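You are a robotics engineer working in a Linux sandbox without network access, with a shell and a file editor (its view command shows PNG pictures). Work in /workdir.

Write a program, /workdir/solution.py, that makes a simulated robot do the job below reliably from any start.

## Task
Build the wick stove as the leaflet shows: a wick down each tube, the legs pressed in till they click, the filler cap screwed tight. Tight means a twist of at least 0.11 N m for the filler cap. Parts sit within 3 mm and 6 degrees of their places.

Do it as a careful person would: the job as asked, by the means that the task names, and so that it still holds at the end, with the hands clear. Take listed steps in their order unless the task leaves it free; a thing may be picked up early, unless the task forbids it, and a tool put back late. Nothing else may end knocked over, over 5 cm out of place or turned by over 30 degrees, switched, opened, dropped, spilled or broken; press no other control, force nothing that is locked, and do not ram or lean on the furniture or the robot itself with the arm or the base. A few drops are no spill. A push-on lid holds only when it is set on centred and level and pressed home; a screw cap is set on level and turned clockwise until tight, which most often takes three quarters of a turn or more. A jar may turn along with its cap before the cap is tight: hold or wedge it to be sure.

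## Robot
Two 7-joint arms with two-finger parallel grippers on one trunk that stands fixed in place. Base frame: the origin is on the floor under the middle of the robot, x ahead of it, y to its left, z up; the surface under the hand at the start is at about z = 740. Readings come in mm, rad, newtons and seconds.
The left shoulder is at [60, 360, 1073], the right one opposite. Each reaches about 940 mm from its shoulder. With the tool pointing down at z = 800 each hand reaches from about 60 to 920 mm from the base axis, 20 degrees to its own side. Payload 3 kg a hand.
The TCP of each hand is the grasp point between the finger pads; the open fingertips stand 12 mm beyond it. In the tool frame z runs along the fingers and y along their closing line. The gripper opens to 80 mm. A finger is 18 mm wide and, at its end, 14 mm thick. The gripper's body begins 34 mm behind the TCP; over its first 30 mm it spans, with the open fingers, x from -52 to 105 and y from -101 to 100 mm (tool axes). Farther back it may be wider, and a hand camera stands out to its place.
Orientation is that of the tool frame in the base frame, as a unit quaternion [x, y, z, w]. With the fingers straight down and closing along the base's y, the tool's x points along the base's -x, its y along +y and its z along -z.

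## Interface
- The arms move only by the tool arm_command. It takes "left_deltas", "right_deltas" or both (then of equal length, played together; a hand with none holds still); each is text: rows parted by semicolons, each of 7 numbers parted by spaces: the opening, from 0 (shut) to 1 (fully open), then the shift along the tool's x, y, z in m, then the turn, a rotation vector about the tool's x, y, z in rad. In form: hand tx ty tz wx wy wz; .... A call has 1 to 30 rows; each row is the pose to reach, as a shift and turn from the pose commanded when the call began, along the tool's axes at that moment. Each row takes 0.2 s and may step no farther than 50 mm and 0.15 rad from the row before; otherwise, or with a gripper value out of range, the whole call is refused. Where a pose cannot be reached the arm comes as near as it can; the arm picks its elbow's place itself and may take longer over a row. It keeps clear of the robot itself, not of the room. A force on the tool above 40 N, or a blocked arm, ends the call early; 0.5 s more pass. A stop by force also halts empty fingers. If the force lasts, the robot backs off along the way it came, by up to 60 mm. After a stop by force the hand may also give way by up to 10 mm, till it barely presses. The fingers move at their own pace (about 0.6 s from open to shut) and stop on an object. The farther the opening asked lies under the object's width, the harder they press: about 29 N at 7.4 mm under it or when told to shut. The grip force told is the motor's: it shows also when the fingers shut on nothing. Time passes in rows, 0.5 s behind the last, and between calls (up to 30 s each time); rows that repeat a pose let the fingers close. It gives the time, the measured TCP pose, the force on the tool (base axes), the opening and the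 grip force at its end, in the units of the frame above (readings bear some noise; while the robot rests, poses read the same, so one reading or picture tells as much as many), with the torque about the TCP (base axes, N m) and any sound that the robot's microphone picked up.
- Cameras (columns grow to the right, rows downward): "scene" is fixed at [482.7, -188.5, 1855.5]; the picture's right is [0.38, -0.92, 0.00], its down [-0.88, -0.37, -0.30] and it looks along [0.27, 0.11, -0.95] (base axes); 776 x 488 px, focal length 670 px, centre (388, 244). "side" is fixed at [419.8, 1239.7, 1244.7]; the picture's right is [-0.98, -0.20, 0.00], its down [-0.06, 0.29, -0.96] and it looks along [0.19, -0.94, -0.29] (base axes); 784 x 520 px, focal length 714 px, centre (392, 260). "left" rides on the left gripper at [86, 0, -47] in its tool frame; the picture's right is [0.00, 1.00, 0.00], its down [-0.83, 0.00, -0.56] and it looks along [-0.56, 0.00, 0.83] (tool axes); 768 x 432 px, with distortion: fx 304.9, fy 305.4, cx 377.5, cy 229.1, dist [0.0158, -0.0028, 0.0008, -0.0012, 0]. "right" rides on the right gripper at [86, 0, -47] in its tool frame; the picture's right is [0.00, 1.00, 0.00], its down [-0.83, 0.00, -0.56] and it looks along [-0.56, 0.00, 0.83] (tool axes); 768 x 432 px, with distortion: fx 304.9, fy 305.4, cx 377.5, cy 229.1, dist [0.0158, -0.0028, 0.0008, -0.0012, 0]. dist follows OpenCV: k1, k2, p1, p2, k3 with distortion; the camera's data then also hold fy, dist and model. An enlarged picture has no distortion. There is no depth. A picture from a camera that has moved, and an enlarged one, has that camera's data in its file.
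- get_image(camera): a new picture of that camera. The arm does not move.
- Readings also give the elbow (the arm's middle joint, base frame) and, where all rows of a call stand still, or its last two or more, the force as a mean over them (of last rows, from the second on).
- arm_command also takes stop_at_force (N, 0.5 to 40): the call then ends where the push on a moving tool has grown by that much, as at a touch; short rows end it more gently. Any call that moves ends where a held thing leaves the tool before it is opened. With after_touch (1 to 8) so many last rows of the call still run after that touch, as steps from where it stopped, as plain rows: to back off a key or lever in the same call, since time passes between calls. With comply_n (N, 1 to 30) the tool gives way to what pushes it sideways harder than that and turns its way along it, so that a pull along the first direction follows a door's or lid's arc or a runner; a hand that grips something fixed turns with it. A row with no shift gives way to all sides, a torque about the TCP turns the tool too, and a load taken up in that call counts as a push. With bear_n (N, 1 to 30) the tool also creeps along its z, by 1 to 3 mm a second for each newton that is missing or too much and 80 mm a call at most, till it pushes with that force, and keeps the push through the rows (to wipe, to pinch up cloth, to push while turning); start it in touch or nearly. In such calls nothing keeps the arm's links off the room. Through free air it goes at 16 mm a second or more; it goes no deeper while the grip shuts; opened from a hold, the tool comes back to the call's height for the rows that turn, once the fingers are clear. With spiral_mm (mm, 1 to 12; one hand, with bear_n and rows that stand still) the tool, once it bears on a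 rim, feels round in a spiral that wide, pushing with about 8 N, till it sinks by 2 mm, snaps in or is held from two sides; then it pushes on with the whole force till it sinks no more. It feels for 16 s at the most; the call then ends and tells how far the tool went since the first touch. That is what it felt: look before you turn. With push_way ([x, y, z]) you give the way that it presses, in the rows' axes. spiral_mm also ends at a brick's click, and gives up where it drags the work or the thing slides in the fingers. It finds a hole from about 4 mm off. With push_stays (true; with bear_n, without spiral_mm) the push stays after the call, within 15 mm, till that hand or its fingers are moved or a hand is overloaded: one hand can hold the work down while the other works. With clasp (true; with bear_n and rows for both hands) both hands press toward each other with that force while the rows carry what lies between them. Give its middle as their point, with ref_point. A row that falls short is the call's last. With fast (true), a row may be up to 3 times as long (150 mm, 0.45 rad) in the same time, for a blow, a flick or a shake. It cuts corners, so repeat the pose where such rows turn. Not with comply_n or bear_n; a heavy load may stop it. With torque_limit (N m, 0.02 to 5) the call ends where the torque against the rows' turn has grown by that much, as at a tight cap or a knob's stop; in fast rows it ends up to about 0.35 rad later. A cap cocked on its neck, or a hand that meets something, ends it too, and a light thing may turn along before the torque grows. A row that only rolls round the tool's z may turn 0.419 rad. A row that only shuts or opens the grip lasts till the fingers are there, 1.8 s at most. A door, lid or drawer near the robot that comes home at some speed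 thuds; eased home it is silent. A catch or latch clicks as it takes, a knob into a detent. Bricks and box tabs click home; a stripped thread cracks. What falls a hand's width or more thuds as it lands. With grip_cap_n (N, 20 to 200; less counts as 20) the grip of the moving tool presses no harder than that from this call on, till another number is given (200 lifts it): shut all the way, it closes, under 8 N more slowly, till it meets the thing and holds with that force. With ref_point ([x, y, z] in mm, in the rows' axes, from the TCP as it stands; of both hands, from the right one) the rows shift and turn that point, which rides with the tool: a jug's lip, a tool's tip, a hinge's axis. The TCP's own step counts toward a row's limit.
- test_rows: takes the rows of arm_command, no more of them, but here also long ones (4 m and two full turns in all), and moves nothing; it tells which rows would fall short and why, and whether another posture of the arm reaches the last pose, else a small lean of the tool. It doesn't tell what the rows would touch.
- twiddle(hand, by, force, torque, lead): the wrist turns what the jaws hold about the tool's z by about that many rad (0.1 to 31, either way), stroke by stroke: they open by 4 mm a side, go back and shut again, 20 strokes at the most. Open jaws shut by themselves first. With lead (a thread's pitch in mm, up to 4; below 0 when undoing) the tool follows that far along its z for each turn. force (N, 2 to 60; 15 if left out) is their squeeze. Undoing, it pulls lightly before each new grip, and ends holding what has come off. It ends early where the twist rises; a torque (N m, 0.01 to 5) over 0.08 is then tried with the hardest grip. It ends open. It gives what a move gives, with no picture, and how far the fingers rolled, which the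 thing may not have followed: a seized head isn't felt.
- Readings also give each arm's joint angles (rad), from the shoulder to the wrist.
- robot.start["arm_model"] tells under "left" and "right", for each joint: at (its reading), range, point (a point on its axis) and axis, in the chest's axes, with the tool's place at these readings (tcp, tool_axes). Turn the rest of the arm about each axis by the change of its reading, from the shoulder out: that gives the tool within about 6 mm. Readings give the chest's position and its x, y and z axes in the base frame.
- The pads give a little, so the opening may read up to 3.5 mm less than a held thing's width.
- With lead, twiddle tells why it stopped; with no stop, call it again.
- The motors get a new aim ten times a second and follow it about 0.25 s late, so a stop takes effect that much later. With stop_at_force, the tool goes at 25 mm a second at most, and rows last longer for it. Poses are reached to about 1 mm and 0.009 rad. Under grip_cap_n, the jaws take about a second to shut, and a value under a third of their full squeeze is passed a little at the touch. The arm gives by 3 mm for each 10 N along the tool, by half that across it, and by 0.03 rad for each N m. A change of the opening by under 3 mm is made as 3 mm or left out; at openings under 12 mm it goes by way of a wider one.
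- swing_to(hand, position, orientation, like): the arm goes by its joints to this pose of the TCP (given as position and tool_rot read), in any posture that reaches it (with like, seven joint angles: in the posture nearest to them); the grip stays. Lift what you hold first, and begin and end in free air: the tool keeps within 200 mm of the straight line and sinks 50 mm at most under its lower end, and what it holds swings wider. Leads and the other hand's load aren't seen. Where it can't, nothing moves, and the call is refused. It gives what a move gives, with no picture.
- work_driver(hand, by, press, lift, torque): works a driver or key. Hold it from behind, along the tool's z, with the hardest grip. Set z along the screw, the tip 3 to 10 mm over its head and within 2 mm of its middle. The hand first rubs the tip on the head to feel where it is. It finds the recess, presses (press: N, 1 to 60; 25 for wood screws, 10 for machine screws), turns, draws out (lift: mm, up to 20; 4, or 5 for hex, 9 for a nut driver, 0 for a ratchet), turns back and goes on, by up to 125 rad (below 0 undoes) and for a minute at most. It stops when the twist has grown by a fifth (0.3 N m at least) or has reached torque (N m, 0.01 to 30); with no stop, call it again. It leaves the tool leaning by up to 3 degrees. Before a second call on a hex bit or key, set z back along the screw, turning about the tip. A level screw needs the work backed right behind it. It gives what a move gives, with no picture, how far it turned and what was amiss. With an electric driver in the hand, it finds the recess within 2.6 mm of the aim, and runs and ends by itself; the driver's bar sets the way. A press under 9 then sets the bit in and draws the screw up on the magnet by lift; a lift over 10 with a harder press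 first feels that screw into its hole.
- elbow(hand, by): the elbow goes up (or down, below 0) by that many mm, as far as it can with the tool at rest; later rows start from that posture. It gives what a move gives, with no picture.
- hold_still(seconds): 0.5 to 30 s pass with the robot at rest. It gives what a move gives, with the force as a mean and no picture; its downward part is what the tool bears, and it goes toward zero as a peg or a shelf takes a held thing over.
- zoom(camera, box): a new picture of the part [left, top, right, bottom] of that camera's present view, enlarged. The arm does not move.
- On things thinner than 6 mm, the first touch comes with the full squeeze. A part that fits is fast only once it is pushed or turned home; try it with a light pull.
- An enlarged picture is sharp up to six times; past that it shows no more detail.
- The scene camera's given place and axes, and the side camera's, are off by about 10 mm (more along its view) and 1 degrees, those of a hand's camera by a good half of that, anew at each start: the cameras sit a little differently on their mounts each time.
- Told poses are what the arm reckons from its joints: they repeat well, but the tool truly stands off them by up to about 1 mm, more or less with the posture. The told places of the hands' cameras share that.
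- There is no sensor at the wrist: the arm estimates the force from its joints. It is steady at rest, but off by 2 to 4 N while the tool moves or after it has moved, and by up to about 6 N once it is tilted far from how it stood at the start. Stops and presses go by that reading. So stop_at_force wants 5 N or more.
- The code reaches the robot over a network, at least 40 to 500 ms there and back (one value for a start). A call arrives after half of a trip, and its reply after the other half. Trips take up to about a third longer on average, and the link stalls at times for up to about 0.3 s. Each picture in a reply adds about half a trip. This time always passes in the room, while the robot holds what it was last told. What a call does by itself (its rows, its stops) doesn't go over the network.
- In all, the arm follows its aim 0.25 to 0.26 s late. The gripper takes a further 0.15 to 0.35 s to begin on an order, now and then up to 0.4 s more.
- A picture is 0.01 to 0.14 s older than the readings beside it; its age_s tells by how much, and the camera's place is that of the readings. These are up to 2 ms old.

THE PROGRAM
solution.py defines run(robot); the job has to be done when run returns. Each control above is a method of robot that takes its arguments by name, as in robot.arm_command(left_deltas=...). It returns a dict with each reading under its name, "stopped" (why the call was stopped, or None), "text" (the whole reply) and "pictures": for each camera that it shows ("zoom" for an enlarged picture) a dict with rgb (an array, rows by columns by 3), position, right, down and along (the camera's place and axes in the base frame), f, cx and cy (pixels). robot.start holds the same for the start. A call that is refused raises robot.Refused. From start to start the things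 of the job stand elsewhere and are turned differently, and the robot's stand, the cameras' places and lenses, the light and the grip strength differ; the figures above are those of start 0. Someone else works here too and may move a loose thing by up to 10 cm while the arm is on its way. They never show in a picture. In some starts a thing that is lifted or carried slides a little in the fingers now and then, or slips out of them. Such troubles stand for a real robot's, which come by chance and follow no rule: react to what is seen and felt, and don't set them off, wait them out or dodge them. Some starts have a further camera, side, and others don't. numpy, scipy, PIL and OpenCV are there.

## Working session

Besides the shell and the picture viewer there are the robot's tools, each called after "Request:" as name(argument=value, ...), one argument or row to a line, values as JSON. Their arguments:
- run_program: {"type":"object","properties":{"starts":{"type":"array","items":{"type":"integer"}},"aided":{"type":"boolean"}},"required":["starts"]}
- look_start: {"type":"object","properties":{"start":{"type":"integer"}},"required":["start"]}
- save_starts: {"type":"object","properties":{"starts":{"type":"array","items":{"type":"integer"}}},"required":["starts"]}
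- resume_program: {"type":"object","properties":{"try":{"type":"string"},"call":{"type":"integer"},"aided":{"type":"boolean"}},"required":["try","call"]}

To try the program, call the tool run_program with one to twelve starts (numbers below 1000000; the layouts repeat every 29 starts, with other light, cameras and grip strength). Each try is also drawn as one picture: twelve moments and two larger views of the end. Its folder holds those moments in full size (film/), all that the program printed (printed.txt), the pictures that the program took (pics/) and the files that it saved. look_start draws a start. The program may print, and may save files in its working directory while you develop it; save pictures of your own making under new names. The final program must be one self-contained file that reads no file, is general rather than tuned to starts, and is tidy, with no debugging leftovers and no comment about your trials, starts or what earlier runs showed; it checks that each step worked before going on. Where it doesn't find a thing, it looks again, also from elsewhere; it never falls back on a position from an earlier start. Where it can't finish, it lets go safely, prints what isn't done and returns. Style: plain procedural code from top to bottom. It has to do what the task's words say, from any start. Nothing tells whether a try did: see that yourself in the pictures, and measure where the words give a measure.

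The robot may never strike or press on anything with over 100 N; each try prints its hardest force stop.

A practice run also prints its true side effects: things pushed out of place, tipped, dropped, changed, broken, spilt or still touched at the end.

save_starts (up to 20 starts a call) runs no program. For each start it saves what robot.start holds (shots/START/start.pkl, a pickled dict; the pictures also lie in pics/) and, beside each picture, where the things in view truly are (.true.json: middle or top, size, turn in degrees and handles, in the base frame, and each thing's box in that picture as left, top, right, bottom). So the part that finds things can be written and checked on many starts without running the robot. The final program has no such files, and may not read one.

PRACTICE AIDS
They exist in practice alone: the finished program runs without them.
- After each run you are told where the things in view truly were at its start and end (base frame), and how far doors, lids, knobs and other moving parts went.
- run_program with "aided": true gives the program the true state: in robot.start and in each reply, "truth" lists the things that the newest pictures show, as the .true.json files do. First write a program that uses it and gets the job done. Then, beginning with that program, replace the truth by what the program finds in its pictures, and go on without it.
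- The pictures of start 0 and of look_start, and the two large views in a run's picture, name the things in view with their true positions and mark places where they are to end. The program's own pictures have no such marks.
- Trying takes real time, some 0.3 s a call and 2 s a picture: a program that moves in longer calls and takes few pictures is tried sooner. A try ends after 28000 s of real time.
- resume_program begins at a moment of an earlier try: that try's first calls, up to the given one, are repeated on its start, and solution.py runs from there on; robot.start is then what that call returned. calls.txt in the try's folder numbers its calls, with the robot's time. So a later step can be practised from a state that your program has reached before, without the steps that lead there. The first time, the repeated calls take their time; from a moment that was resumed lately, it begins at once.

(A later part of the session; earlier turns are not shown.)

```bash
cd /workdir && cat src/e_sight.py src/f_look.py
```

```text
# ---------------------------------------------------------------- fitting shapes to pictures

CAMERA = np.array([[0, -0.827, -0.562, 86], [1, 0, 0, 0], [0, -0.562, 0.827, -47], [0, 0, 0, 1]])
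# How freely a fit may shift a thing along x, y and z, and turn it about them.
ON_TABLE = (10, 10, 0, 0, 0, 0.1)
ANY_WAY = (20, 20, 20, 0.1, 0.1, 0.1)
IN_HAND = (1.5, 1, 1.5, 0.01, 0.02, 0.02)
IN_SEAT = (1, 1, 3, 0.02, 0.02, 0.02)


def take_view(robot, hand, points=None):
    """A picture from a hand's camera, enlarged to these points if there are any."""
    lens = robot.start['pictures'][hand]
    size = np.array(lens['rgb'].shape[1::-1])
    low, high = 0 * size, size
    if points is not None:
        points = apply(inverse(where(hand) @ CAMERA @ mounts.get(hand, np.eye(4))), points)
        pixels = points[:, :2] / points[:, 2:].clip(20) * lens['f'] + (lens['cx'], lens['cy'])
        low, high = (pixels.min(0) - 25).clip(0, size - 80), (pixels.max(0) + 25).clip(80, size)
    return make_view(hand, robot.zoom(camera=hand, box=[int(value) for value in (*low, *high)])['pictures']['zoom'])


def make_view(hand, picture):
    axes = np.c_[picture['right'], picture['down'], picture['along']]
    red, green, blue = cv2.split(np.float32(picture['rgb']) + 20)
    half = readings[hand + '_width'] / 2
    fingers = [(x, side * (half + y), 0, radius, bottom, top) for side in (1, -1) for x, y, radius, bottom, top
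               in ((-6, 4.5, 4, -9, 13), (6, 4.5, 4, -9, 13), (0, 11, 10.5, -9, 13), (0, 15, 14, -40, -9))]
    return dict(hand=hand, tool=where(hand), fingers=fingers,
                camera=frame(picture['position'], turn_of(axes)) @ mounts.get(hand, np.eye(4)),
                f=picture['f'], centre=np.float32([picture['cx'], picture['cy']]),
                tones=cv2.merge([(red + green + blue) / 3, 1.5 * (red - green), 1.2 * (green - blue)]))


def project(view, edges, poses):
    """The edges' pixels, their normals in the picture, and their points in the camera's axes."""
    seen_from, edges = np.float32(inverse(view['camera']) @ poses), np.float32(edges)
    points, tangents = apply(seen_from, edges[:, :3]), edges[:, 3:6] @ seen_from[..., :3, :3].swapaxes(-1, -2)
    normals = unit(np.cross(points, tangents))
    points += normals * edges[:, 6:]
    return points[..., :2] / points[..., 2:].clip(1) * view['f'] + view['centre'], unit(normals[..., :2]), points


def framed(view, pixels):
    return ((pixels > 3) & (pixels < np.array(view['tones'].shape[1::-1]) - 4)).all(-1)


def sample(image, pixels):
    return cv2.remap(image, np.float32(pixels), None, cv2.INTER_LINEAR, borderMode=cv2.BORDER_REPLICATE)


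def behind(view, points, pose, solids):
    camera = inverse(pose) @ view['camera']
    eye, rays = camera[:3, 3], points @ camera[:3, :3].T
    hidden = np.zeros(len(points), bool)
    for x, y, inner, outer, bottom, top in solids:
        offset = eye[:2] - (x, y)
        ends = np.sort(((bottom + 0.2, top - 0.2) - eye[2:]) / (rays[:, 2:] + 1e-9)).clip(0, 1)
        nearest = (-rays[:, :2] @ offset / (length(rays[:, :2]) ** 2 + 1e-9)).clip(*ends.T)
        radii = length(offset + np.c_[ends, nearest][..., None] * rays[:, None, :2])
        hidden |= (ends[:, 0] < ends[:, 1]) & (radii.min(1) < outer - 0.3) & (radii.max(1) > inner + 0.3)
    return hidden


def in_sight(view, edges, pose):
    """Those of the edges that neither the fingers nor any known thing hides."""
    pixels, _, points = project(view, edges, pose)
    shown = framed(view, pixels) & ~behind(view, points, view['tool'], view['fingers'])
    for name in known():
        shown &= ~behind(view, points, where(name), SHAPES[kind(name)]['solids'])
    return edges[shown]


def edges_of(name, whole=False):
    """The edges of a thing in its own axes; with whole, also those of the parts that sit in it."""
    rows = []
    for member in family(name) if whole else [name]:
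        pose, edges = inverse(where(name)) @ where(member), SHAPES[kind(member)]['edges']
        rows.append(np.c_[apply(pose, edges[:, :3]), edges[:, 3:6] @ pose[:3, :3].T, edges[:, 6]])
    return np.vstack(rows)


def edge_offsets(view, pixels, normals, reach):
    """How far along each normal the picture has a like edge, and whether it has one within reach."""
    blur = max(0.8, reach / 8)
    tones = cv2.GaussianBlur(view['tones'], (0, 0), blur)
    offsets = np.linspace(-reach, reach, 33)
    spots = pixels[:, None] + normals[:, None] * offsets[:, None]
    light = sample(tones, spots)[..., 0].mean(1, keepdims=True)
    across, along = [length(sample(tones, spots + step) - sample(tones, spots - step)) / light
                     for step in (0.7 * blur * normals[:, None], 0.7 * blur * normals[:, None, ::-1] * (1, -1))]
    before, here, after = across[:, :-2], across[:, 1:-1], across[:, 2:]
    peaks = (here >= before) & (here > after) & (here > np.maximum(0.03, 1.7 * along[:, 1:-1]))
    exact = offsets[1:-1] + peaks * reach / 32 * (before - after) / np.minimum(before - 2 * here + after, -1e-6)
    best = np.arange(len(pixels)), np.argmax(peaks * np.sqrt(here) * np.exp(-(exact / reach) ** 2), 1)
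    return exact[best], peaks[best]


def misfit(view, edges, pose, pivot, reach):
    """Per edge: how a shift and turn about the pivot moves it, how far off it is, if it is seen, and a pixel's size."""
    pixels, normals, points = project(view, edges, pose)
    grain = points[:, 2] / view['f']
    offsets, found = edge_offsets(view, pixels, normals, max(2, reach / grain.mean()))
    camera = inverse(pivot) @ view['camera']
    pulls = np.c_[normals, -(normals * points[:, :2]).sum(1) / points[:, 2]] @ camera[:3, :3].T
    return np.c_[pulls, np.cross(apply(camera, points), pulls)], offsets * grain, found, grain


def fit(views, name, freedom, reaches=(2.5, 1.5, 1, 0.8), pivot=None, whole=False):
    """Move a thing's noted pose onto its edges in the pictures. Give the share of them that match, and their count."""
    pivot = frame(middle(name)) if pivot is None else pivot
    sights = [(view, in_sight(view, edges_of(name, whole), where(name))) for view in views]
    sights = [(view, edges) for view, edges in sights if len(edges) >= 12]
    if not sights:
        return 0, 0
    stiffness, total = (np.array(freedom) + 1e-6) ** -2.0, np.zeros(6)
    for reach in reaches:
        misfits = [misfit(view, edges, where(name), pivot, reach) for view, edges in sights]
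        slopes, offsets, found, grain = map(np.concatenate, zip(*misfits))
        step, noise = np.zeros(6), np.maximum(0.7 * grain, reach / 3)
        for _ in range(5):
            weighted = slopes.T * found / (noise ** 2 + (offsets - slopes @ step) ** 2) / 4
            step = np.linalg.solve(weighted @ slopes + np.diag(stiffness), weighted @ offsets - stiffness * total)
        total += step
        note(name, pivot @ frame(step[:3], step[3:]) @ inverse(pivot) @ where(name))
    return np.mean(found & (abs(offsets - slopes @ step) < np.maximum(grain, 0.5))), len(found)


def fronting(view, edges, poses):
    """Which edges of a round part are on its near side or its near end, in each of these poses."""
    rays = apply(inverse(poses), [view['camera'][:3, 3]]) - edges[:, :3]
    return (rays[..., 2] * (edges[:, 2] - edges[:, 2].mean()) > 0) | ((rays * edges[:, :3])[..., :2].sum(-1) >= 0)


def agreement(view, edges, poses, tolerance, front_only=False):
    """For each of many poses, how well the picture's edges run along the shape's."""
    depth = np.median(project(view, edges, thinned(poses, 50))[2][..., 2])
    blur = max(0.8, 0.4 * tolerance * view['f'] / max(depth, 80))
    tones = cv2.GaussianBlur(view['tones'], (0, 0), blur)
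    gx, gy = cv2.Sobel(tones, -1, 1, 0, scale=blur / 8), cv2.Sobel(tones, -1, 0, 1, scale=blur / 8)
    xx, yy, xy = (gx * gx).sum(2), (gy * gy).sum(2), (gx * gy).sum(2)
    ways = cv2.merge([xx - yy, 2 * xy]) / (xx + yy + (0.025 * tones[..., 0]) ** 2)[..., None]
    ways = cv2.GaussianBlur(ways, (0, 0), blur)
    ways[[0, -1]] = ways[:, [0, -1]] = 0
    scores = []
    for batch in np.array_split(poses, 1 + len(poses) // 2000):
        pixels, normals, _ = project(view, edges, batch)
        (nx, ny), (cosine, sine) = normals.T, sample(ways, pixels).T
        weights = fronting(view, edges, batch).T + 0.01 if front_only else None
        scores.append(np.average(cosine * (nx * nx - ny * ny) + sine * 2 * nx * ny, 0, weights))
    return np.concatenate(scores)


def best_two(scores):
    """The mean of the two best views' scores, since a thing may be hidden in the others."""
    return np.sort(scores, 0)[-2:].mean(0)


def best_poses(views, edges, poses, tolerance, count, front_only=False):
    """The poses that agree best with the views, the best first."""
    if not len(poses):
        return poses
    scores = best_two([agreement(view, edges, poses, tolerance, front_only) for view in views])
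    return poses[np.argsort(-scores)[:count]]


def evidence(views, name, poses, tolerance):
    """For poses close to the noted one: how much the edges in sight speak for each, or else against it."""
    total = np.zeros(len(poses))
    for view in views:
        edges = in_sight(view, edges_of(name), where(name))
        if len(edges):
            total += len(edges) * (agreement(view, edges, poses, tolerance) - 0.3)
    return total


def colour_mask(view, name):
    """Where the picture has the colour of this thing."""
    _, low, high = COLOURS[kind(name)]
    light, red, yellow = cv2.split(cv2.GaussianBlur(view['tones'], (0, 0), 1))
    colours = cv2.merge([light / np.median(light), red / light, yellow / light])
    return np.float32(((colours > low) & (colours < high)).all(2))


def colour_fits(view, name):
    if kind(name) not in COLOURS:
        return True
    pixels = project(view, in_sight(view, COLOURS[kind(name)][0], where(name)), where(name))[0]
    return len(pixels) > 0 and sample(colour_mask(view, name), pixels[None]).mean() > 0.45


# ---------------------------------------------------------------- finding things in pictures

def settle(view, name, span, turn):
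    """Fit a thing that is within span and turn of its noted pose, at the same height."""
    calibrated, centre = view['hand'] in mounts, centre_of(name)
    edges = in_sight(view, edges_of(name, True), where(name))
    if len(edges) < 20:
        return 0, 0
    yaws, lifts = np.arange(-turn, turn + 0.01, 0.05), [0] if calibrated else range(-24, 25, 6)
    poses = poses_around(where(name) @ centre, span, 3, yaws, lifts) @ inverse(centre)
    note(name, best_poses([view], edges, best_poses([view], thinned(edges, 60), poses, 3, 1000), 3, 1)[0])
    if not calibrated:
        fit([view], name, ANY_WAY, (5, 4, 3))
    return fit([view], name, ON_TABLE if calibrated else ANY_WAY, whole=name.endswith('block'))


def find_neck(view):
    """Of the three ways in which the tank fits the picture, take the one that puts its neck, bare or capped, right."""
    poses = where('tank') @ upright(yaw=np.radians([0, 120, 240]))
    scores = np.max([agreement(view, mark, poses, 1) for mark in (NECK, bevel(97, 0, 94, 14, 15.9, 3))], 0)
    note('tank', poses[scores.argmax()])
    return scores.max() > 0.4


def search(view, name):
    """Look all over the picture for a thing that stands upright on the table, and note where it is."""
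    repeats, heights, before = SHAPES[kind(name)]['repeats'], height_map(name), things[name]
    note(name, upright(*view['camera'][:2, 3], TABLE, yaw_of(before[1])), 'room')
    edges = edges_of(name, True)
    edges = edges[(edges[:, 2] > 12) & (concentric(edges) | (repeats == 2))]
    poses = poses_around(where(name), 600, 5, np.arange(-1.55, 1.6, 0.1) if repeats == 2 else [0])
    tops = project(view, np.array([[0, 0, edges[:, 2].max(), 1, 0, 0, 0]]), poses)[0][:, 0]
    poses = poses[framed(view, tops) & (clearance(heights, poses[:, None, :3, 3]) > -1)]
    poses = best_poses([view], thinned(edges, 300), best_poses([view], thinned(edges, 30), poses, 5, 8000), 5, 8000)
    best, best_support = before, 0.62
    for pose in distinct(name, poses, 4, 15):
        note(name, pose)
        support, count = settle(view, name, 6, 0.1 if repeats in (0, 2) else np.pi / 3)
        support *= min(1, count / (0.4 * len(edges_of(name)))) * colour_fits(view, name)
        if support > best_support and (name != 'tank' or find_neck(view)):
            best, best_support = things[name], support
    things[name] = best
    return best is not before


def distinct(name, poses, count, spacing=10):
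    """The first few poses of a thing that differ in where its middle is or how its axis lies."""
    chosen, middles, axes, left = [], middle(name, poses), poses[:, :3, 2], np.ones(len(poses), bool)
    while left.any() and len(chosen) < count:
        chosen.append(left.argmax())
        left &= length(middles - middles[chosen[-1]]) + 30 * length(np.cross(axes, axes[chosen[-1]])) > spacing
    return poses[chosen]


def concentric(edges):
    """Which edges look the same however their thing is turned about its axis."""
    return abs((edges[:, :2] * edges[:, 3:5]).sum(1)) < 1


def resting_poses(name, spot, span=160, step=4):
    """The poses near a spot in which a fallen part could have come to rest, on the table or on other things."""
    slopes, ways = np.arange(0, 181, 7.5), np.radians(np.arange(0, 360, 7.5))
    turns, points = combined(upright(yaw=ways), sloped(slopes)), skin(name)
    size, rim = 2 * span // step, 120 // step
    xs, ys = (spot[axis] - span + step * np.arange(-rim, size + rim) for axis in (0, 1))
    ground = -clearance(minimum_filter(height_map(name), 3 if name == 'ring' else 7), grid(xs, ys, 0)[:, None])
    windows = np.lib.stride_tricks.sliding_window_view(np.float32(ground).reshape(len(ys), len(xs)), (size, size))
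    levels = []
    for turn in turns:
        x, y, z = np.float32(apply(turn, points)).T
        under = windows[np.int32(np.round(y / step)) + rim, np.int32(np.round(x / step)) + rim]
        levels.append((under - z[:, None, None]).max(0))
    levels = np.reshape(levels, (len(ways), len(slopes), -1))
    stable = levels < minimum_filter(levels, (1, 3, 1)) + 0.3
    stable[16 if SHAPES[kind(name)]['repeats'] else 1:, [0, -1]] = False
    way, slope, cell = np.nonzero(stable)
    poses = np.float32(turns)[way * len(slopes) + slope]
    poses[:, :3, 3] = grid(xs[rim:-rim], ys[rim:-rim], 0)[cell] + np.outer(levels[stable], UP)
    return poses @ np.float32(inverse(centre_of(name)))


def likely_poses(views, name, poses):
    """Sift these poses of a part by colour, then by edges, down to a handful."""
    spots, edges, centre = thinned(COLOURS[kind(name)][0], 6), edges_of(name), centre_of(name)
    masks, shares = [colour_mask(view, name) for view in views], []
    for batch in np.array_split(poses, 1 + len(poses) // 20000):
        shares += [best_two([sample(mask, project(view, spots, batch)[0]).mean(1) for view, mask in zip(views, masks)])]
    edges, tolerance = edges[concentric(edges)], 1.7 + length(skin(name)).max() / 30
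    poses = best_poses(views, thinned(edges, 40), poses[np.concatenate(shares) > 0.4], tolerance, 6000, True)
    poses = distinct(name, best_poses(views, edges, poses, tolerance, 6000, True), 40)
    nudges = np.random.default_rng(0).normal(size=(2, 400, 3))
    nudges = centre @ frame(2 * nudges[0], nudges[1] * (0.07, 0.07, 0)) @ inverse(centre)
    poses = combined(poses, combined(nudges, ends(name)))
    return distinct(name, best_poses(views, edges, poses, 0.6 * tolerance, len(poses), True), 10)


def search_fallen(views, name, poses):
    """Of these poses, note the one in which the part best fits the views, and tell whether there is one."""
    lengthwise = raised(np.eye(4), np.linspace(-0.2, 0.2, 41) * SHAPES[kind(name)]['height'])
    variants = combined(lengthwise, upright(yaw=np.radians(range(0, 120 if name == 'ring' else 1, 2))))
    best, most = things[name], 0
    for pose in likely_poses(views, name, poses):
        note(name, pose, 'room')
        fit(views, name, ANY_WAY, (4, 3, 2))
        for way_up in where(name) @ ends(name):
            note(name, way_up)
            note(name, way_up @ variants[evidence(views, name, way_up @ variants, 1.5).argmax()])
            support, count = fit(views, name, ANY_WAY)
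            weight = evidence(views, name, where(name)[None], 0.7)[0] * (1 if abs(gap_under(name)) < 2 else 0.6)
            if support > 0.55 and count >= 30 and weight > most:
                best, most = things[name], weight
    things[name] = best
    return most > 0


# ---------------------------------------------------------------- looking

LOOKOUTS = [('left', 620, 230), ('right', 620, -230), ('left', 780, 300), ('right', 760, -300),
            ('left', 560, 420), ('left', 560, 60), ('right', 560, -380), ('right', 730, -60)]


def find(robot, names, hands=tuple(SIDES)):
    """Go from lookout to lookout until these things are seen standing on the table."""
    for hand, x, y in LOOKOUTS:
        if hand in hands and set(names) - set(known()):
            make_way(robot, hand)
            travel(robot, hand, facing(hand, (x, y, TABLE + 350), 36), None if held_by(hand) else 80)
            view = take_view(robot, hand)
            for name in names:
                if name not in known():
                    search(view, name)


def look(robot, hand, name):
    """Measure a thing on the table anew. Give the view if it still is where it was noted; else look for it."""
    before = where(name)
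    view = take_view(robot, hand, outline(name))
    span = 30 if hand not in mounts else 0 if kind(name) in BLOCKS else 9
    littered = name == 'tank' and set(held_by('nowhere')) & set(ORDER)
    if settle(view, name, span, 0.1)[0] >= (0.43 if littered else 0.55):
        return view if length(middle(name) - middle(name, before)) < 4 or hand not in mounts else None
    note(name, before, 'nowhere')
    if before[2, 2] > 0.99 and before[2, 3] < TABLE + 2 and not search(take_view(robot, hand), name):
        find(robot, [name], list(mounts) or [hand])
    if name not in known():
        raise Trouble(f'the {name} is not where it was')
    return None


def calibrate(robot, hand):
    """Work out how the hand's camera sits on its mount, from views of the tank from three sides."""
    sightings, plate = [], upright(z=100)
    make_way(robot, hand)
    for tilt, swivel, back, height in ((30, 0, 35, 200), (0, 90, 0, 205), (0, 180, 0, 205)):
        spot = where('tank')[:3, 3] + UP * height
        spot[:2] -= unit(spot[:2] - shoulder(hand)[:2]) * back
        travel(robot, hand, within_reach(hand, facing(hand, spot, tilt, swivel)), 80)
        view = look(robot, hand, 'tank')
        if not view:
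            raise Trouble('the tank has moved')
        sightings.append((view['camera'], inverse(view['camera']) @ where('tank') @ plate))
    guess = [0, 0, 0, 0, 0, 0, *where('tank')[:2, 3], yaw_of(where('tank'))]
    result = least_squares(mismatch, guess, x_scale='jac', args=(sightings, plate))
    if abs(result.fun).max() > 1.5:
        raise Trouble(f'the views of the tank from the {hand} camera do not agree')
    mounts[hand] = frame(result.x[:3], result.x[3:6])
    note('tank', upright(*result.x[6:8], TABLE, result.x[8]))


def mismatch(values, sightings, plate):
    back = inverse(upright(*values[6:8], TABLE, values[8]) @ plate)
    errors = [back @ camera @ frame(values[:3], values[3:6]) @ seen for camera, seen in sightings]
    return np.ravel([(*error[:3, 3], *turn_of(error) * 200) for error in errors])


def measure_held(robot, hand, name):
    """Measure how a part sits in the fingers, where it may slide and swing. Tell whether it sits about as noted."""
    tool, before = where(hand), where(name)
    view = take_view(robot, hand, np.vstack([outline(name), outline(name) - 15 * UP]))
    edges, results = in_sight(view, edges_of(name), before), []
    if len(edges) < 12:
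        return True
    sinks = np.arange(-33, 5, 1.5)
    shifts = frame(apply(upright(yaw=yaw_of(tool)), grid(np.arange(-9, 10, 1.5), 0, sinks)))
    swung = combined(shifts, tool @ sloped(np.arange(-36, 37, 2)) @ things[name][1])
    for poses, doubt in ((before[None], 0), (raised(before, sinks), 0.06), (swung, 0.12)):
        note(name, best_poses([view], thinned(edges, 80), poses, 1.2, 1)[0])
        support, _ = fit([view], name, IN_HAND, (2.5, 1.5, 1, 0.7), tool)
        score = support + agreement(view, edges, where(name)[None], 0.7)[0] - 0.6 * angle_between(before, where(name))
        results.append((score - doubt, support, where(name)))
    _, support, pose = max(results, key=lambda result: result[0])
    note(name, pose if support > 0.5 else before)
    if support < 0.3:
        raise Trouble(f'the {name} is not seen in the fingers')
    return apart(before, where(name)) < 5 and angle_between(before, where(name)) < 0.08


def lookouts_at(hand, spot):
    """Tool poses that show a spot from four sides, keeping off the leaflet and the walls."""
    ahead, poses = upright(*spot[:2], TABLE + 240, bearing(hand, spot)), []
    for x, y, tilt in ((-120, -90, 36), (-120, 90, 36), (20, 90, 10), (20, -90, 10)):
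        position = apply(ahead, [(x, y, 0)])[0].clip((500, -410, 0), (820, 430, 2000))
        poses.append(within_reach(hand, aloft(hand, facing(hand, position, tilt)), 10))
    return poses


def views_of(robot, spot, span):
    hand, views = nearer_hand(spot), []
    make_way(robot, hand)
    for pose in lookouts_at(hand, spot):
        travel(robot, hand, pose, 80)
        views.append(take_view(robot, hand, spot + grid((-span, span), (-span, span), (-20, 20))))
    return views


def find_fallen(robot, name, holes):
    """Look for a part that may lie any way up or stand in one of these holes, first where it was last."""
    last = np.r_[middle(name)[:2], TABLE]
    spots = grid((660, 900), range(-450, 600, 260), TABLE)
    for spot in [last, *spots[np.argsort(length(spots - last))]]:
        if search_fallen(views_of(robot, spot, 200), name, np.vstack([resting_poses(name, spot), holes])):
            spot, guess = middle(name), where(name)
            views = views_of(robot, spot, length(skin(name)).max())
            if search_fallen(views, name, np.vstack([resting_poses(name, spot, 12, 2), [guess]])):
                x, y, z = where(name)[:3, 2]
                if not SHAPES[kind(name)]['repeats']:
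                    note(name, upright(*where(name)[:3, 3], np.arctan2(y, x)) @ sloped(np.degrees(np.arccos(z))))
                if abs(gap_under(name)) < 2:
                    note(name, raised(where(name), -gap_under(name)))
                return
            note(name, frame(last), 'nowhere')
    raise Trouble(f'the {name} is nowhere to be seen')


def sits(robot, name, seats):
    """Tell whether a part is seen in one of these seats on the tank, from where a hand is or else from other sides."""
    spot = middle(name, where('tank') @ seats[0])
    hand = min(SIDES, key=lambda side: length(where(side)[:3, 3] - spot))
    for attempt in range(5):
        things[name] = 'tank', seats[0]
        if attempt or length(where(hand)[:2, 3] - spot[:2]) > 80 or not easy(hand, where(hand)):
            make_way(robot, hand)
            travel(robot, hand, lookouts_at(hand, middle('tank'))[attempt - 2], 80)
        view = look(robot, hand, 'tank')
        for seat in seats if view else []:
            things[name] = 'tank', seat
            support, count = fit([view], name, IN_SEAT)
            if support > 0.66 and count >= 20 and off_place(name, 'tank', seat) < 2.7:
                return True
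    lose(name)
    return False


def off_place(name, holder, place):
    """How far a part is from a place on a holder; 2 degrees of lean count as 1 mm."""
    pose = where(holder) @ place
    lean = length(pose[:3, 2] - where(name)[:3, 2])
    turn = angle_between(pose, where(name)) if SHAPES[kind(name)]['repeats'] else lean
    return max(length(middle(name, pose) - middle(name)), np.degrees(turn) / 2)
```

```bash
cd /workdir && cat src/g_plan.py
```

```text
# ---------------------------------------------------------------- choosing grips and places

def grips_across(radius, heights, tilts):
    """Grips on a round part. Those from its side keep the fingertips within it, as it may lie on the table."""
    grips = []
    for height in heights:
        for tilt in tilts:
            depth = 12 * abs(np.sin(np.radians(tilt))) + 9 * abs(np.cos(np.radians(tilt)))
            back = max(0, depth - radius - 0.7) if abs(tilt + 90) < 20 else 0
            grips.append(tool_pose((back, 0, height), 0, tilt))
    return grips


WICKS = [f'wick {i + 1}' for i in range(6)]
LEGS = [f'leg {i + 1}' for i in range(3)]
ORDER = ['cap', *WICKS, 'small sleeve', 'large sleeve', *LEGS, 'ring']
ALL_ROUND = upright(yaw=np.radians(range(0, 360, 10)))
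# width: what the jaws read on it. opening: how wide they come to it. seats: where it ends on the tank.
# above: how far over its seat it is let go. entry: how far it goes in till there. slack: how much higher it may stop.
# grips: tool poses on it, the best first. low_grips: those that leave its top free for the other hand.
PARTS = {
    'cap': dict(
        width=31, opening=46, seats=[upright(97, 0, 71.7)], above=5.6, entry=9, slack=2.5,
        grips=grips_across(16, [14], [0]) + grips_across(16, [17], (15, 30)) + grips_across(16, [24], (0, 15, 30))
        + [tool_pose((back, 0, 11), 0, tilt) for back in (2, 8) for tilt in (-90, -75, -105, 90, 105)],
        low_grips=grips_across(16, (6, -2), (180, 195, 210))),
    'wick': dict(
        width=7, opening=22, seats=[upright(x, y, 50) for x, y in TUBES], above=25, entry=21, slack=10,
        grips=grips_across(4, [50], (20, 10, 30, 0)) + grips_across(4, (50, 32), (-90, -60)),
        low_grips=grips_across(4, [12], (-90, -105, -120, -150))),
    'small sleeve': dict(
        width=55, opening=72, seats=[upright(z=95)], above=0, entry=18, slack=3,
        grips=grips_across(28, [50], (20, 10, 30, 0, -90, -75, -105, -60)),
        low_grips=grips_across(28, [14], (-90, -105, -120, -150, 180))),
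    'large sleeve': dict(
        width=4, opening=15, seats=[upright(z=95)], above=0, entry=18, slack=3,
        grips=[tool_pose((0, y, 64), 0, tilt) for tilt in (20, 30, 36, 0) for y in (-55.3, 55.3)],
        low_grips=[]),
    'leg': dict(
        width=11, opening=26, seats=[upright(x, y, 50.5) for x, y in SOCKETS], above=0, entry=20, slack=10,
        grips=grips_across(5.5, [100], (20, 10, 30)) + grips_across(5.5, (75, 105), (-90, -75, -60)),
        low_grips=grips_across(5.5, (45, 15), (-90, -105, -120, -150, 180))),
    'ring': dict(
        width=5, opening=22, seats=[upright(z=168.3)], above=0, entry=14, slack=3,
        grips=[tool_pose((56, 0, 21), np.pi, tilt) for tilt in (10, 0, 20, 30)]
        + [tool_pose((56, 0, 21), 0, tilt) for tilt in (0, -15, 20)],
        low_grips=[tool_pose((56, 0, 16), heading, tilt) for tilt in (180, 195) for heading in (0, np.pi)]),
}
# The tank's handles: the boss in its middle, and the sockets for the legs.
BOSS = dict(width=47, opening=64, spots=[(0, 0, 110.2)], tilts=(0, 12, 25))
SOCKET = dict(width=21, opening=36, spots=[(x, y, 69) for x, y in SOCKETS], tilts=(0, 15, 30, -25))
BLOCKS = {'wick': ('wick block', WICK_HOLES), 'leg': ('leg block', LEG_HOLES)}


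def turns(name):
    """The turns about its own axis that leave a part looking the same."""
    return ALL_ROUND[::12] if name == 'ring' else ALL_ROUND


def alike(name):
    return combined(turns(name), ends(name)[:2 if kind(name) in ('wick', 'large sleeve') else 1])


def vacant(name, holder, places):
    others = [things[other][1] for other in held_by(holder) if kind(other) == kind(name) and other != name]
    return np.array([place for place in places if all(length((place - other)[:2, 3]) > 10 for other in others)])


def free_seats(name):
    return vacant(name, 'tank', PARTS[kind(name)]['seats'])


def free_holes(name):
    block, holes = BLOCKS[kind(name)]
    return block, vacant(name, block, [upright(x, y, 6) for x, y in holes])


def obstacle_maps(name):
    return height_map(name, 2), height_map(name, 12)


def pose_costs(hand, poses, maps, opening):
    """How awkward or cramped each tool pose is: infinite where it cannot be taken."""
    spare = -np.maximum(overreach(hand, poses), overreach(hand, raised(poses, 70)))
    tip, flange = (SIDES[hand] * (poses[:, 1, 3] - back * poses[:, 1, 2]) for back in (0, 207))
    costs = 0.3 * (20 - spare).clip(0) + 20 * sideways(hand, poses) + 60 * abs(poses[:, 2, 1])
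    costs += 0.02 * abs(lean_and_swivel(hand, poses)[1]) + 20 * (0.3 - abs(wrist_bend(hand, poses))).clip(0)
    for pose in shunned:
        costs += 30 * ((apart(pose, poses) < 20) & (angle_between(pose, poses) < 0.4))
    open_ = easy(hand, poses) & (spare > 2) & (wrist_bend(hand, poses) > -0.45)
    open_ &= (np.minimum(tip, flange) > -200) & (flange < np.maximum(tip + 10, 480))
    tight, roomy = (clearance(heights, apply(poses[open_], hand_points(opening))) for heights in maps)
    costs[open_] += np.where(tight > -2, 8 * (3 - tight).clip(0) + 0.5 * (10 - roomy).clip(0, 20), np.inf)
    return np.where(open_, costs, np.inf)


def grip_costs(hand, name, poses, grips, maps):
    """For each grip: the cost of the handiest of these poses of the part, and that pose."""
    costs = np.array([pose_costs(hand, poses @ grip, maps, PARTS[kind(name)]['opening']) for grip in grips])
    return costs.min(1), poses[costs.argmin(1)]


def table_spots(name):
    """A few free spots on the table that are handy for both arms, each with every heading."""
    spots = grid(range(600, 841, 30), range(-390, 421, 30), TABLE)
    spots = spots[clearance(height_map(name, 2 * int(length(skin(name)).max() / 2) + 20), spots[:, None]) > -1]
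    spots = spots[np.argsort(np.max([length(spots - shoulder(hand)) for hand in SIDES], 0))[:8]]
    return combined(frame(spots), ALL_ROUND[::2])


def destinations(name):
    """Holders and places for a part, the best first: its seats, standing elsewhere, or lying in the open.

    A cap cannot be passed from hand to hand while held from the side, so it is laid down to topple onto its top.
    """
    yield 'tank', combined(raised(free_seats(name), PARTS[kind(name)]['above']), alike(name))
    if kind(name) in BLOCKS:
        block, holes = free_holes(name)
        yield block, combined(holes, alike(name))
    else:
        yield 'room', table_spots(name)
    lying = sloped((-122, 120) if name == 'cap' else [-90])
    lying = raised(lying, -apply(lying, skin(name))[..., 2].min(1)) @ inverse(centre_of(name))
    yield 'room', combined(table_spots(name), lying)


def plan(name):
    """Choose a hand and a grip that suit both where the part is and where it goes next, and note its pose to match.

    Give these, the grip for the other hand if that has to take the part over, and the holder and places that suit.
    """
    part, maps = PARTS[kind(name)], obstacle_maps(name)
    grips, low = part['grips'] + part['low_grips'], len(part['grips'])
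    taking = {hand: grip_costs(hand, name, where(name) @ alike(name), grips, maps) for hand in SIDES}
    for holder, places in destinations(name):
        options = []
        setting = {hand: grip_costs(hand, name, where(holder) @ places, grips, maps)[0] for hand in SIDES if len(places)}
        for hand in setting:
            for i, cost in enumerate(taking[hand][0] + max(0, -middle(name)[1] * SIDES[hand] / 15)):
                options.append((cost + i + setting[hand][i], hand, i, i))
                if i >= low:
                    options += [(cost + i + 50 + j + setting[other_hand(hand)][j], hand, i, j) for j in range(low)]
        if options and min(options)[0] < np.inf:
            _, hand, i, j = min(options)
            note(name, taking[hand][1][i])
            return hand, grips[i], None if i == j else grips[j], holder, places
    return None


def ways_out(name):
    """Shifts by which a cramped part could slide into the open, the best first. A lying one goes lengthwise."""
    axis, heights = where(name)[:3, 2], height_map(name)
    points = apply(where(name) @ centre_of(name), skin(name))
    turns_off = upright(yaw=np.radians([0, 8, -8, 180, 188, 172])) if abs(axis[2]) < 0.9 else ALL_ROUND[::3]
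    shifts = (turns_off[:, :3, :3] @ unit(axis * (1, 1, 0) + (1e-3, 0, 0)))[:, None] * np.arange(0, 121, 15)[:, None]
    gaps, x, y = clearance(heights, points + shifts[..., None, :]), *cells(points + shifts[..., None, :]).T
    distances = 2 * cv2.distanceTransform(np.uint8(heights < points[:, 2].min() + 4), cv2.DIST_L2, 5)
    worth = distances[y, x].clip(0, 50).mean(0).T - 0.05 * length(shifts) - 0.6 * gaps.clip(0) / (1 + len(shunned))
    middles = middle(name) + shifts
    worth -= 0.5 * ((570 - middles[..., 0]).clip(0) + (length(middles[..., :2]) - 830).clip(0))
    open_ = (gaps > min(0, gaps[0, 0]) - 2).cumprod(1) * (worth > worth[0, 0]) > 0
    return shifts[open_][np.argsort(-worth[open_])]


def plan_drag(name, shift):
    """How the shut fingertips make a part go this shift: pushing it from behind, or else pressing on its flat top.

    Give the hand, the tool pose in which they touch down, and their shifts from there.
    """
    track, maps = upright(*middle(name), np.arctan2(shift[1], shift[0])), obstacle_maps(name)
    points = apply(inverse(track) @ where(name) @ centre_of(name), skin(name))
    (rear, side, bottom), top = points.min(0), points[:, 2].max()
    tools = combined(ALL_ROUND[::3], [tool_pose((0, 0, 0), 0, tilt) @ upright(z=-12) for tilt in (0, 15, 30, -15)])
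    methods = [(grid(rear - 18, np.linspace(-8, 8, 7), bottom + 3), np.linspace(UP, UP + shift + 7 * unit(shift), 25))]
    if abs(where(name)[2, 2]) > 0.9:
        methods += [(grid(*[(0, side, -side)] * 2, top), np.linspace(0, shift, 25) - 2.5 * UP)]
    for spots, shifts in methods:
        poses = combined(track @ frame(spots), tools)
        costs = np.repeat(length(spots[:, :2]), len(tools)) + 20 * abs(np.sin(2 * yaw_of(inverse(track) @ poses)))
        costs = {hand: costs + np.mean([pose_costs(hand, step @ poses, maps, 0) for step in frame(shifts[::8])], 0)
                 for hand in SIDES}
        hand = min(SIDES, key=lambda side: costs[side].min())
        if costs[hand].min() < np.inf:
            return hand, poses[costs[hand].argmin()], shifts
    return None


def stretch(tanks):
    """By how much the boss or the farthest open seat would lie beyond easy reach, for each of these poses of the tank."""
    excess = [np.min([length(tanks[..., :2, 3] - shoulder(hand)[:2]) for hand in SIDES], 0) - 790]
    for name in set(ORDER) - set(held_by('tank')):
        base = shoulder(nearer_hand(middle(name)))[:2]
        handy = {'cap': 770, 'ring': 770, 'leg': 825}.get(kind(name), 830)
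        excess += [length((tanks @ seat)[..., :2, 3] - base) - handy for seat in free_seats(name)]
    return np.max(excess, 0)


def tank_spots():
    """The poses to which the tank can be slid without meeting anything, the best first."""
    here = where('tank')
    others = np.vstack([outline(name) for name in held_by('room')])[::2, :2]
    others = others[length(others - here[:2, 3]) > 121]
    spots = poses_around(here, 240, 10)
    spots = spots[spots[:, 0, 3] >= min(690, here[0, 3] - 1)]
    gaps = np.array([length(here[:2, 3] + share * (spots[:, None, :2, 3] - here[:2, 3]) - others).min(1) - 120
                     for share in np.linspace(0, 1, 9)])
    spots = combined(spots[gaps.min(0) >= min(20, gaps[0, 0] - 1)], ALL_ROUND)
    effort = length(spots[:, :2, 3] - here[:2, 3]) + 60 * length(spots[:, :2, 0] - here[:2, 0])
    if things['cap'][0] == 'room':
        effort += 10 * np.maximum(0, 180 - length(spots[:, :2, 3] - where('cap')[:2, 3]))
    return spots[np.argsort(20 * stretch(spots).clip(-8) + effort)]


def plan_slide(spot, handle):
    """A hand, a grip on this handle, and the poses through which these take the tank toward the spot.

    By a socket the tank is not turned, and only drawn part of the way.
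    """
    here, shares, maps = where('tank'), np.linspace(0, 1 if handle is BOSS else 0.5, 31), obstacle_maps(None)
    turn = yaw_of(inverse(here) @ spot) if handle is BOSS else 0
    track = frame(np.outer(shares, (spot - here)[:3, 3])) @ here @ upright(yaw=shares * turn)
    grips = combined(ALL_ROUND, [tool_pose((0, 0, tilt / 9), 0, tilt) for tilt in handle['tilts']])
    grips = combined(frame(handle['spots']), grips)
    poses, least, best = combined(track, grips), np.inf, None
    for hand in SIDES:
        steps = (easy(hand, poses) & (overreach(hand, poses) < -4)).reshape(len(track), -1).cumprod(0).sum(0)
        costs = pose_costs(hand, here @ grips, maps, handle['opening'])
        costs += np.where(steps > 4, 15 * grips[:, 2, 0] - steps, np.inf)
        if costs.min() < least:
            least, best = costs.min(), (hand, handle, grips[costs.argmin()], track[1:steps[costs.argmin()]])
    return best
```

```bash
cd /workdir && cat src/h_job.py src/z_dev.py
```

```text
# ---------------------------------------------------------------- handling parts

def grasp(robot, hand, name, grip, handle=None):
    """Close the fingers on a thing. Tell False, with nothing held, if it turns out to have been moved."""
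    part, stand = handle or PARTS[kind(name)], name if things[name][0] == 'room' else things[name][0]
    aims[:] = [where(name) @ grip]
    way = where(name)[:3, 2] * -np.sign(grip[2, 2]) if name == 'large sleeve' else UP
    back = frame(way * ((outline(name) - aims[0][:3, 3]) @ way + 24).max())
    make_way(robot, hand)
    travel(robot, hand, aloft(hand, back @ where(name) @ grip), part['opening'])
    if not look(robot, hand, stand):
        return False
    move(robot, hand, back @ where(name) @ grip, 15)
    if stand != 'tank' and not look(robot, hand, stand):
        return False
    feel(robot, hand, where(name) @ grip, 8)
    if apart(where(hand), where(name) @ grip) < 4 and abs(set_jaws(robot, hand, 0) - part['width']) < 2.5:
        return True
    set_jaws(robot, hand, part['opening'])
    move(robot, hand, back @ where(hand), 10)
    if name != 'tank':
        lose(name)
    raise Trouble(f'the fingers did not get hold of the {name}')


def drag(robot, name):
    """Slide a part that the fingers cannot get round into the open, with the shut fingertips."""
    choice = next(filter(None, (plan_drag(name, shift) for shift in ways_out(name)[:30])), None)
    if not choice:
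        raise Trouble(f'no hand gets at the {name}')
    hand, pose, shifts = choice
    aims[:] = [pose]
    make_way(robot, hand)
    travel(robot, hand, raised(pose, 30), 1)
    feel(robot, hand, raised(pose, -6), 6)
    note(name, frame(shifts[-1] - shifts[0]) @ where(name), 'nowhere')
    command(robot, hand, frame(shifts) @ where(hand), stop_at_force=20)
    rise(robot, hand)


def hand_over(robot, giver, name, grip):
    """Hold a part out to the other hand, which takes it with this grip."""
    taker, part = other_hand(giver), PARTS[kind(name)]
    tilt = -10 - np.degrees(np.arccos(-things[name][1][2, 2])) / 2.25
    travel(robot, giver, tool_pose((620, 0, TABLE + 400), SIDES[giver] * np.pi / 2, tilt))
    measure_held(robot, giver, name)
    goals, points = where(name) @ turns(name) @ grip, hand_points(part['opening'])
    gaps = [cdist(apply(where(giver), points), apply(goal, points)).min() for goal in goals]
    goal = goals[np.argmax(np.minimum(gaps, 20) - abs(lean_and_swivel(taker, goals)[1] - 220) / 30)]
    travel(robot, taker, goal @ upright(z=-130), part['opening'])
    move(robot, taker, goal @ upright(z=-50), 15)
    feel(robot, taker, goal)
    if apart(where(taker), goal) < 4 and abs(set_jaws(robot, taker, 0) - part['width']) < 2.5:
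        note(name, where(name), taker)
    idle = other_hand(things[name][0])
    set_jaws(robot, idle, part['opening'])
    move(robot, idle, where(idle) @ upright(z=-130), 15)
    park(robot, idle)
    if idle == taker:
        raise Trouble(f'the {taker} hand did not get hold of the {name}')


def pick(robot, name):
    """Lift a part. Give the hand that has it, and the holder and places that its grip suits."""
    for _ in range(6):
        choice = plan(name)
        if not choice:
            make_room(robot, name)
            raise Trouble(f'the {name} was too cramped to grip')
        hand, grip, next_grip, holder, places = choice
        if grasp(robot, hand, name, grip):
            note(name, where(name), hand)
            heard.clear()
            move(robot, hand, raised(where(hand), 30), 10)
            rise(robot, hand)
            if next_grip is not None:
                hand_over(robot, hand, name, next_grip)
            measure_held(robot, things[name][0], name)
            return things[name][0], holder, places
    raise Trouble(f'the {name} does not stay put')


def set_in(robot, hand, name, holder, places):
    """Lower the held part into the handiest of these places, trying a little to each side if it catches."""
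    part, misses = PARTS[kind(name)], 0
    for _ in range(8):
        goals = where(holder) @ places @ inverse(things[name][1])
        costs = pose_costs(hand, raised(goals, 2), obstacle_maps(name), part['opening'])
        if costs.min() == np.inf:
            raise Trouble(f'the place for the {name} is out of reach')
        best = np.argmin(costs - 10 * (angle_between(goals, where(hand)) < 0.08))
        aims[:] = [goals[best]]
        travel(robot, hand, raised(goals[best], part['entry'] + 35))
        if measure_held(robot, hand, name) and (holder == 'room' or look(robot, hand, holder)):
            nudge = upright(*polar(0.8 * np.sqrt(misses), 137.5 * misses))
            goal = nudge @ where(holder) @ places[best] @ inverse(things[name][1])
            move(robot, hand, raised(goal, part['entry'] + 8), 8)
            feel(robot, hand, raised(goal, -3))
            if where(hand)[2, 3] < goal[2, 3] + part['slack'] or 'snap' in heard or holder == 'room':
                return places[best]
            misses += 1
    raise Trouble(f'the {name} does not go in')


def let_go(robot, hand, name):
    set_jaws(robot, hand, PARTS[kind(name)]['opening'])
    rise(robot, hand)


def leave(robot, hand, name, holder, place):
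    """Let go of a part that has been set in. One set down leaning on the table has to be looked for again."""
    things[name] = 'nowhere' if holder == 'room' and place[2, 2] < 0.99 else holder, place
    if kind(name) == 'leg' and holder == 'tank':
        press(robot, hand)
    let_go(robot, hand, name)


def press(robot, hand):
    """Push the held leg down, harder each time, until it clicks."""
    for force in (15, 22, 30, 36):
        if 'snap' not in heard:
            feel(robot, hand, raised(where(hand), -0.7 * force), force)


def grasp_on_tank(robot, name, grips, sweep=0):
    """Take hold of a part on the tank by the handiest of these grips that leaves room to roll by sweep."""
    for _ in range(6):
        poses, maps, opening = where(name) @ grips, obstacle_maps(name), PARTS[kind(name)]['width'] + 9
        costs = {hand: sum(pose_costs(hand, poses @ upright(yaw=roll), maps, opening) for roll in (0, sweep / 2, sweep))
                 + apart(where(hand), poses) / 30 for hand in SIDES}
        hand = min(SIDES, key=lambda side: costs[side].min())
        if costs[hand].min() < np.inf and grasp(robot, hand, name, grips[costs[hand].argmin()]):
            return hand
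    raise Trouble(f'no hand gets at the {name} on the tank')


def screw_cap(robot):
    """Turn the cap clockwise, a quarter turn a grip, until three grips in a row stall at twice the twist asked for."""
    things['cap'] = 'tank', raised(PARTS['cap']['seats'][0], PARTS['cap']['above'])
    hand = grasp_on_tank(robot, 'cap', ALL_ROUND[::18] @ tool_pose((0, 0, 19), np.pi / 4, 0), np.pi / 2)
    start, turned, stalls, lead = where(hand), 0, 0, 3 / (2 * np.pi)
    for _ in range(20):
        before, angles = where(hand), np.linspace(0.13, 1.57, 12)
        stopped = command(robot, hand, raised(before, -angles * lead) @ upright(yaw=angles), torque_limit=0.25)
        turn = yaw_of(inverse(before) @ where(hand))
        set_jaws(robot, hand, 40)
        turned, stalls = turned + turn, stalls + 1 if stopped and turn < 0.4 else 0
        if stalls == 3 or turned > 20:
            rise(robot, hand)
            return
        move(robot, hand, raised(start, -min(2.5, turned * lead)))
        set_jaws(robot, hand, 0)
    raise Trouble('the cap does not get tight')


def slide_tank(robot, spot):
    """Slide and turn the tank toward a spot. Tell False if no hand can."""
    slide = plan_slide(spot, BOSS) or plan_slide(spot, SOCKET)
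    if slide:
        hand, handle, grip, track = slide
        if grasp(robot, hand, 'tank', grip, handle):
            command(robot, hand, track @ grip)
            moved = where(hand) @ inverse(grip)
            note('tank', upright(*moved[:2, 3], TABLE, yaw_of(moved)))
            set_jaws(robot, hand, handle['opening'])
            rise(robot, hand)
            look(robot, hand, 'tank')
    return bool(slide)


def bring_tank_near(robot):
    """Get every open seat within easy reach. With the loose sleeves on, the tank is moved only in need."""
    for _ in range(6):
        if stretch(where('tank')) < (50 if 'small sleeve' in held_by('tank') else 10):
            return
        spot = tank_spots()[0]
        if stretch(where('tank')) < stretch(spot) + 15 or not slide_tank(robot, spot):
            return


def make_room(robot, name):
    """Free a part that the fingers cannot get round: take the tank away from it, or else slide it into the open."""
    spots, distance = tank_spots(), length((middle(name) - middle('tank'))[:2])
    spots = spots[length(spots[:, :2, 3] - middle(name)[:2]) > distance + 50]
    if not (120 < distance < 175 and len(spots) and slide_tank(robot, spots[0])):
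        drag(robot, name)
    lose(name)


# ---------------------------------------------------------------- the job

def survey(robot):
    """Find the tank, calibrate the cameras on it, and find whatever else is missing and may stand on the table."""
    find(robot, ['tank'])
    if 'tank' not in known():
        raise Trouble('the tank is nowhere to be seen')
    for hand in SIDES:
        if hand not in mounts:
            calibrate(robot, hand)
    find(robot, [name for name in held_by('nowhere') if where(name)[2, 3] < TABLE + 2 and where(name)[2, 2] > 0.99])


def nearest(name, holder, places):
    places = combined(places, alike(name))
    poses = where(holder) @ places
    return places[np.argmin(length(middle(name, poses) - middle(name)) + angle_between(poses, where(name)))]


def recover(robot, name):
    """Find a part that is not where it was thought to be. It may have dropped into its seat or back into its block."""
    if things[name][0] != 'nowhere':
        raise Trouble(f'the {things[name][0]} is nowhere to be seen')
    seats = raised(nearest(name, 'tank', free_seats(name)), (0, 3, 6) if name == 'cap' else [0])
    if length(middle(name)[:2] - middle(name, where('tank') @ seats[0])[:2]) < 15 and sits(robot, name, seats):
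        return
    homes = [('tank', free_seats(name))] + ([free_holes(name)] if kind(name) in BLOCKS else [])
    holes = np.vstack([where(holder) @ places for holder, places in homes])
    find_fallen(robot, name, combined(holes, raised(np.eye(4), range(0, 45, 4))))
    for holder, places in homes:
        if off_place(name, holder, nearest(name, holder, places)) < 2.5:
            things[name] = holder, nearest(name, holder, places)


def fit_part(robot, name):
    """Take a part to its seat and make sure of it. Tell False if it could only be set down better for now."""
    if name not in known():
        recover(robot, name)
    if things[name][0] != 'tank':
        if where(name)[2, 2] > 0.9:
            bring_tank_near(robot)
        hand, holder, places = pick(robot, name)
        leave(robot, hand, name, holder, set_in(robot, hand, name, holder, places))
        if holder != 'tank':
            return False
    if name == 'cap':
        screw_cap(robot)
    if kind(name) == 'leg' and 'snap' not in heard:
        hand = grasp_on_tank(robot, name, combined(ALL_ROUND, PARTS['leg']['grips'][:2]))
        press(robot, hand)
        let_go(robot, hand, name)
    if not sits(robot, name, [nearest(name, 'tank', free_seats(name))]) or kind(name) == 'leg' and 'snap' not in heard:
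        raise Trouble(f'the {name} is not home')
    return True


def set_aside(robot, hand, name):
    """Put a held part down out of the way; failing that, lower it until it touches."""
    for holder, places in list(destinations(name))[1:]:
        try:
            if held_by(hand) and len(places):
                leave(robot, hand, name, holder, set_in(robot, hand, name, holder, places))
        except (Trouble, robot.Refused) as trouble:
            print(trouble)
    if held_by(hand):
        feel(robot, hand, raised(where(hand), TABLE - 3 - outline(name)[:, 2].min()))
        lose(name)
        let_go(robot, hand, name)


def free_hands(robot):
    for hand in SIDES:
        for name in held_by(hand):
            set_aside(robot, hand, name)
        if not openings[hand]:
            set_jaws(robot, hand, min(80, readings[hand + '_width'] + 12))
        rise(robot, hand)


def run(robot):
    for record in (mounts, heard, aims, shunned):
        record.clear()
    readings.update(robot.start)
    openings.update(left=80, right=80)
    things.update({name: ('nowhere', upright(700, 0, TABLE)) for name in SHAPES if name not in BLOCKS})
    things.update({name: ('wick block', upright(x, y, 6)) for name, (x, y) in zip(WICKS, WICK_HOLES)})
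    things.update({name: ('leg block', upright(x, y, 6)) for name, (x, y) in zip(LEGS, LEG_HOLES)})
    todo, tries = list(ORDER), dict.fromkeys(ORDER, 0)
    while todo and tries[todo[0]] < 12:
        tries[todo[0]] += 1
        try:
            free_hands(robot)
            survey(robot)
            if fit_part(robot, todo[0]):
                tries[todo.pop(0)] = 0
                shunned.clear()
        except (Trouble, robot.Refused) as trouble:
            print(trouble)
            shunned.extend(aims)
            # The sleeves stand loose, so they are checked again after any trouble.
            todo = [name for name in ORDER if name in todo or name.endswith('sleeve')]
    try:
        free_hands(robot)
        for hand in SIDES:
            park(robot, hand)
    except (Trouble, robot.Refused) as trouble:
        print(trouble)
    print('Not done: ' + ', '.join(todo) if todo else 'The stove is built.')


# ---------------- development harness (not part of the final program) ----------------
import pickle as _pk, copy as _cp, traceback as _tb, time as _tm, builtins as _bi
_L = dict(views=[], truth=None, log=open('trace.txt', 'w'), n=0, tag='', hook=None)
_TN = {'tank': 'stove tank', 'ring': 'pan ring', 'large sleeve': 'large burner sleeve', 'small sleeve': 'small burner sleeve',
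       'cap': 'filler cap', 'leg block': 'leg block', 'wick block': 'wick block', 'wick': 'cotton wick', 'leg': 'stove leg'}
def _t(*a): _bi.print('%3d %6.1f' % (_L['n'], readings.get('t', 0)), *a, file=_L['log'], flush=True)
def print(*a): _t('PRINT', *a); _bi.print('#%d' % _L['n'], *[str(x)[:700] for x in a])
def _r(x, n=1): return np.round(np.array(x, float), n).tolist()
def _state(): return dict(things=_cp.deepcopy(things), mounts=dict(mounts), openings=dict(openings), heard=set(heard),
                          readings={k: v for k, v in readings.items() if k not in ('pictures', 'truth')})
class _Robot:
    def __init__(s, r): s._r = r; s.start = r.start; s.Refused = r.Refused
    def __getattr__(s, name):
        def f(**k):
            r = getattr(s._r, name)(**k); _L['n'] += 1
            if r.get('pictures'): _L['truth'] = r.get('truth')
            else:
                h = k.get('hand') or ('left' if 'left_deltas' in k else 'right')
                if h + '_position' in r:
                    st = [x.name for x in _tb.extract_stack()[:-1] if x.name not in ('command', 'send_rows', 'f', 'run', '_run', 'fit_part', '<module>', '_run_code', '_run_module_as_main')][-3:]
                    _t('/'.join(st), h[0], r[h + '_position'], 'F', r[h + '_ft_force'], 'Mz', r[h + '_moment'][2], 'w', r[h + '_width'], 'g', r[h + '_grasp_force'],
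                       'q', _r(r[h + '_joint angles']), 'STOP ' + r['stopped'] if r['stopped'] else '', *[l for l in r['text'].split('\n') if 'heard' in l])
            return r
        return f
def _true(name):
    c = middle(name); T = [t for t in _L['truth'] or [] if t['name'] == _TN[kind(name)]]
    if not T: return None, None
    t = min(T, key=lambda t: length(t['centre'] - c)); return t, t['centre'] - c
def _err(name):
    if name not in known(): return 'lost'
    t, e = _true(name)
    return 'at %s tilt %.0f' % (_r(middle(name), 0), np.degrees(np.arccos(where(name)[2, 2].clip(-1, 1)))) + (' true-est %s tilt %s' % (_r(e), t['tilt']) if t else '')
_take = take_view
def take_view(robot, hand, points=None):
    v = _take(robot, hand, points)
    _L['views'].append(dict(n=_L['n'], hand=hand, truth=_L['truth'], tag='', stack=[x.name for x in _tb.extract_stack()[-6:-1]], **_state()))
    return v
def _wrap(fn, i, show=False):
    def f(*a, **k):
        t0 = _tm.process_time(); r = fn(*a, **k)
        if 'search' not in [x.name for x in _tb.extract_stack()]:
            (print if show else _t)('  ' + fn.__name__, a[i], '' if r is None else _r(r, 2), _err(a[i]), '%.0fs' % (_tm.process_time() - t0))
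        return r
    return f
settle, search, search_fallen, sits = (_wrap(f, 1) for f in (settle, search, search_fallen, sits))
measure_held, find_fallen = _wrap(measure_held, 2), _wrap(find_fallen, 1)
_plan = plan
def plan(name):
    t0 = _tm.process_time(); r = _plan(name)
    _L.setdefault('plans', []).append(dict(n=_L['n'], name=name, **_state()))
    if not r: return r
    g = r[1]
    _t('  plan', name, r[0], 'tilt %.0f' % np.degrees(np.arctan2(g[0, 2], -g[2, 2])), '' if r[2] is None else 'HANDOVER', r[3], _r(np.unique(r[4][:, 2, 2].round(1))), '%.1fs' % (_tm.process_time() - t0))
    return r
_recover = recover
def recover(robot, name):
    if 'truth' in robot.start:
        robot.get_image(camera='scene')
        _t(' truly', [(t['centre'], t['tilt']) for t in _L['truth'] or [] if t['name'] == _TN[kind(name)] and (t['tilt'] > 3 or kind(name) not in BLOCKS)])
    _recover(robot, name)
_run = run
def run(robot):
    t0 = _tm.process_time()
    try: _run(_Robot(robot))
    except Exception: print(_tb.format_exc()[-700:])
    _pk.dump(_L.get('plans'), open('plans.pkl', 'wb')); _pk.dump(_L['views'], open('views.pkl', 'wb')); print('cpu %.0f s, %d views' % (_tm.process_time() - t0, len(_L['views'])))
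```

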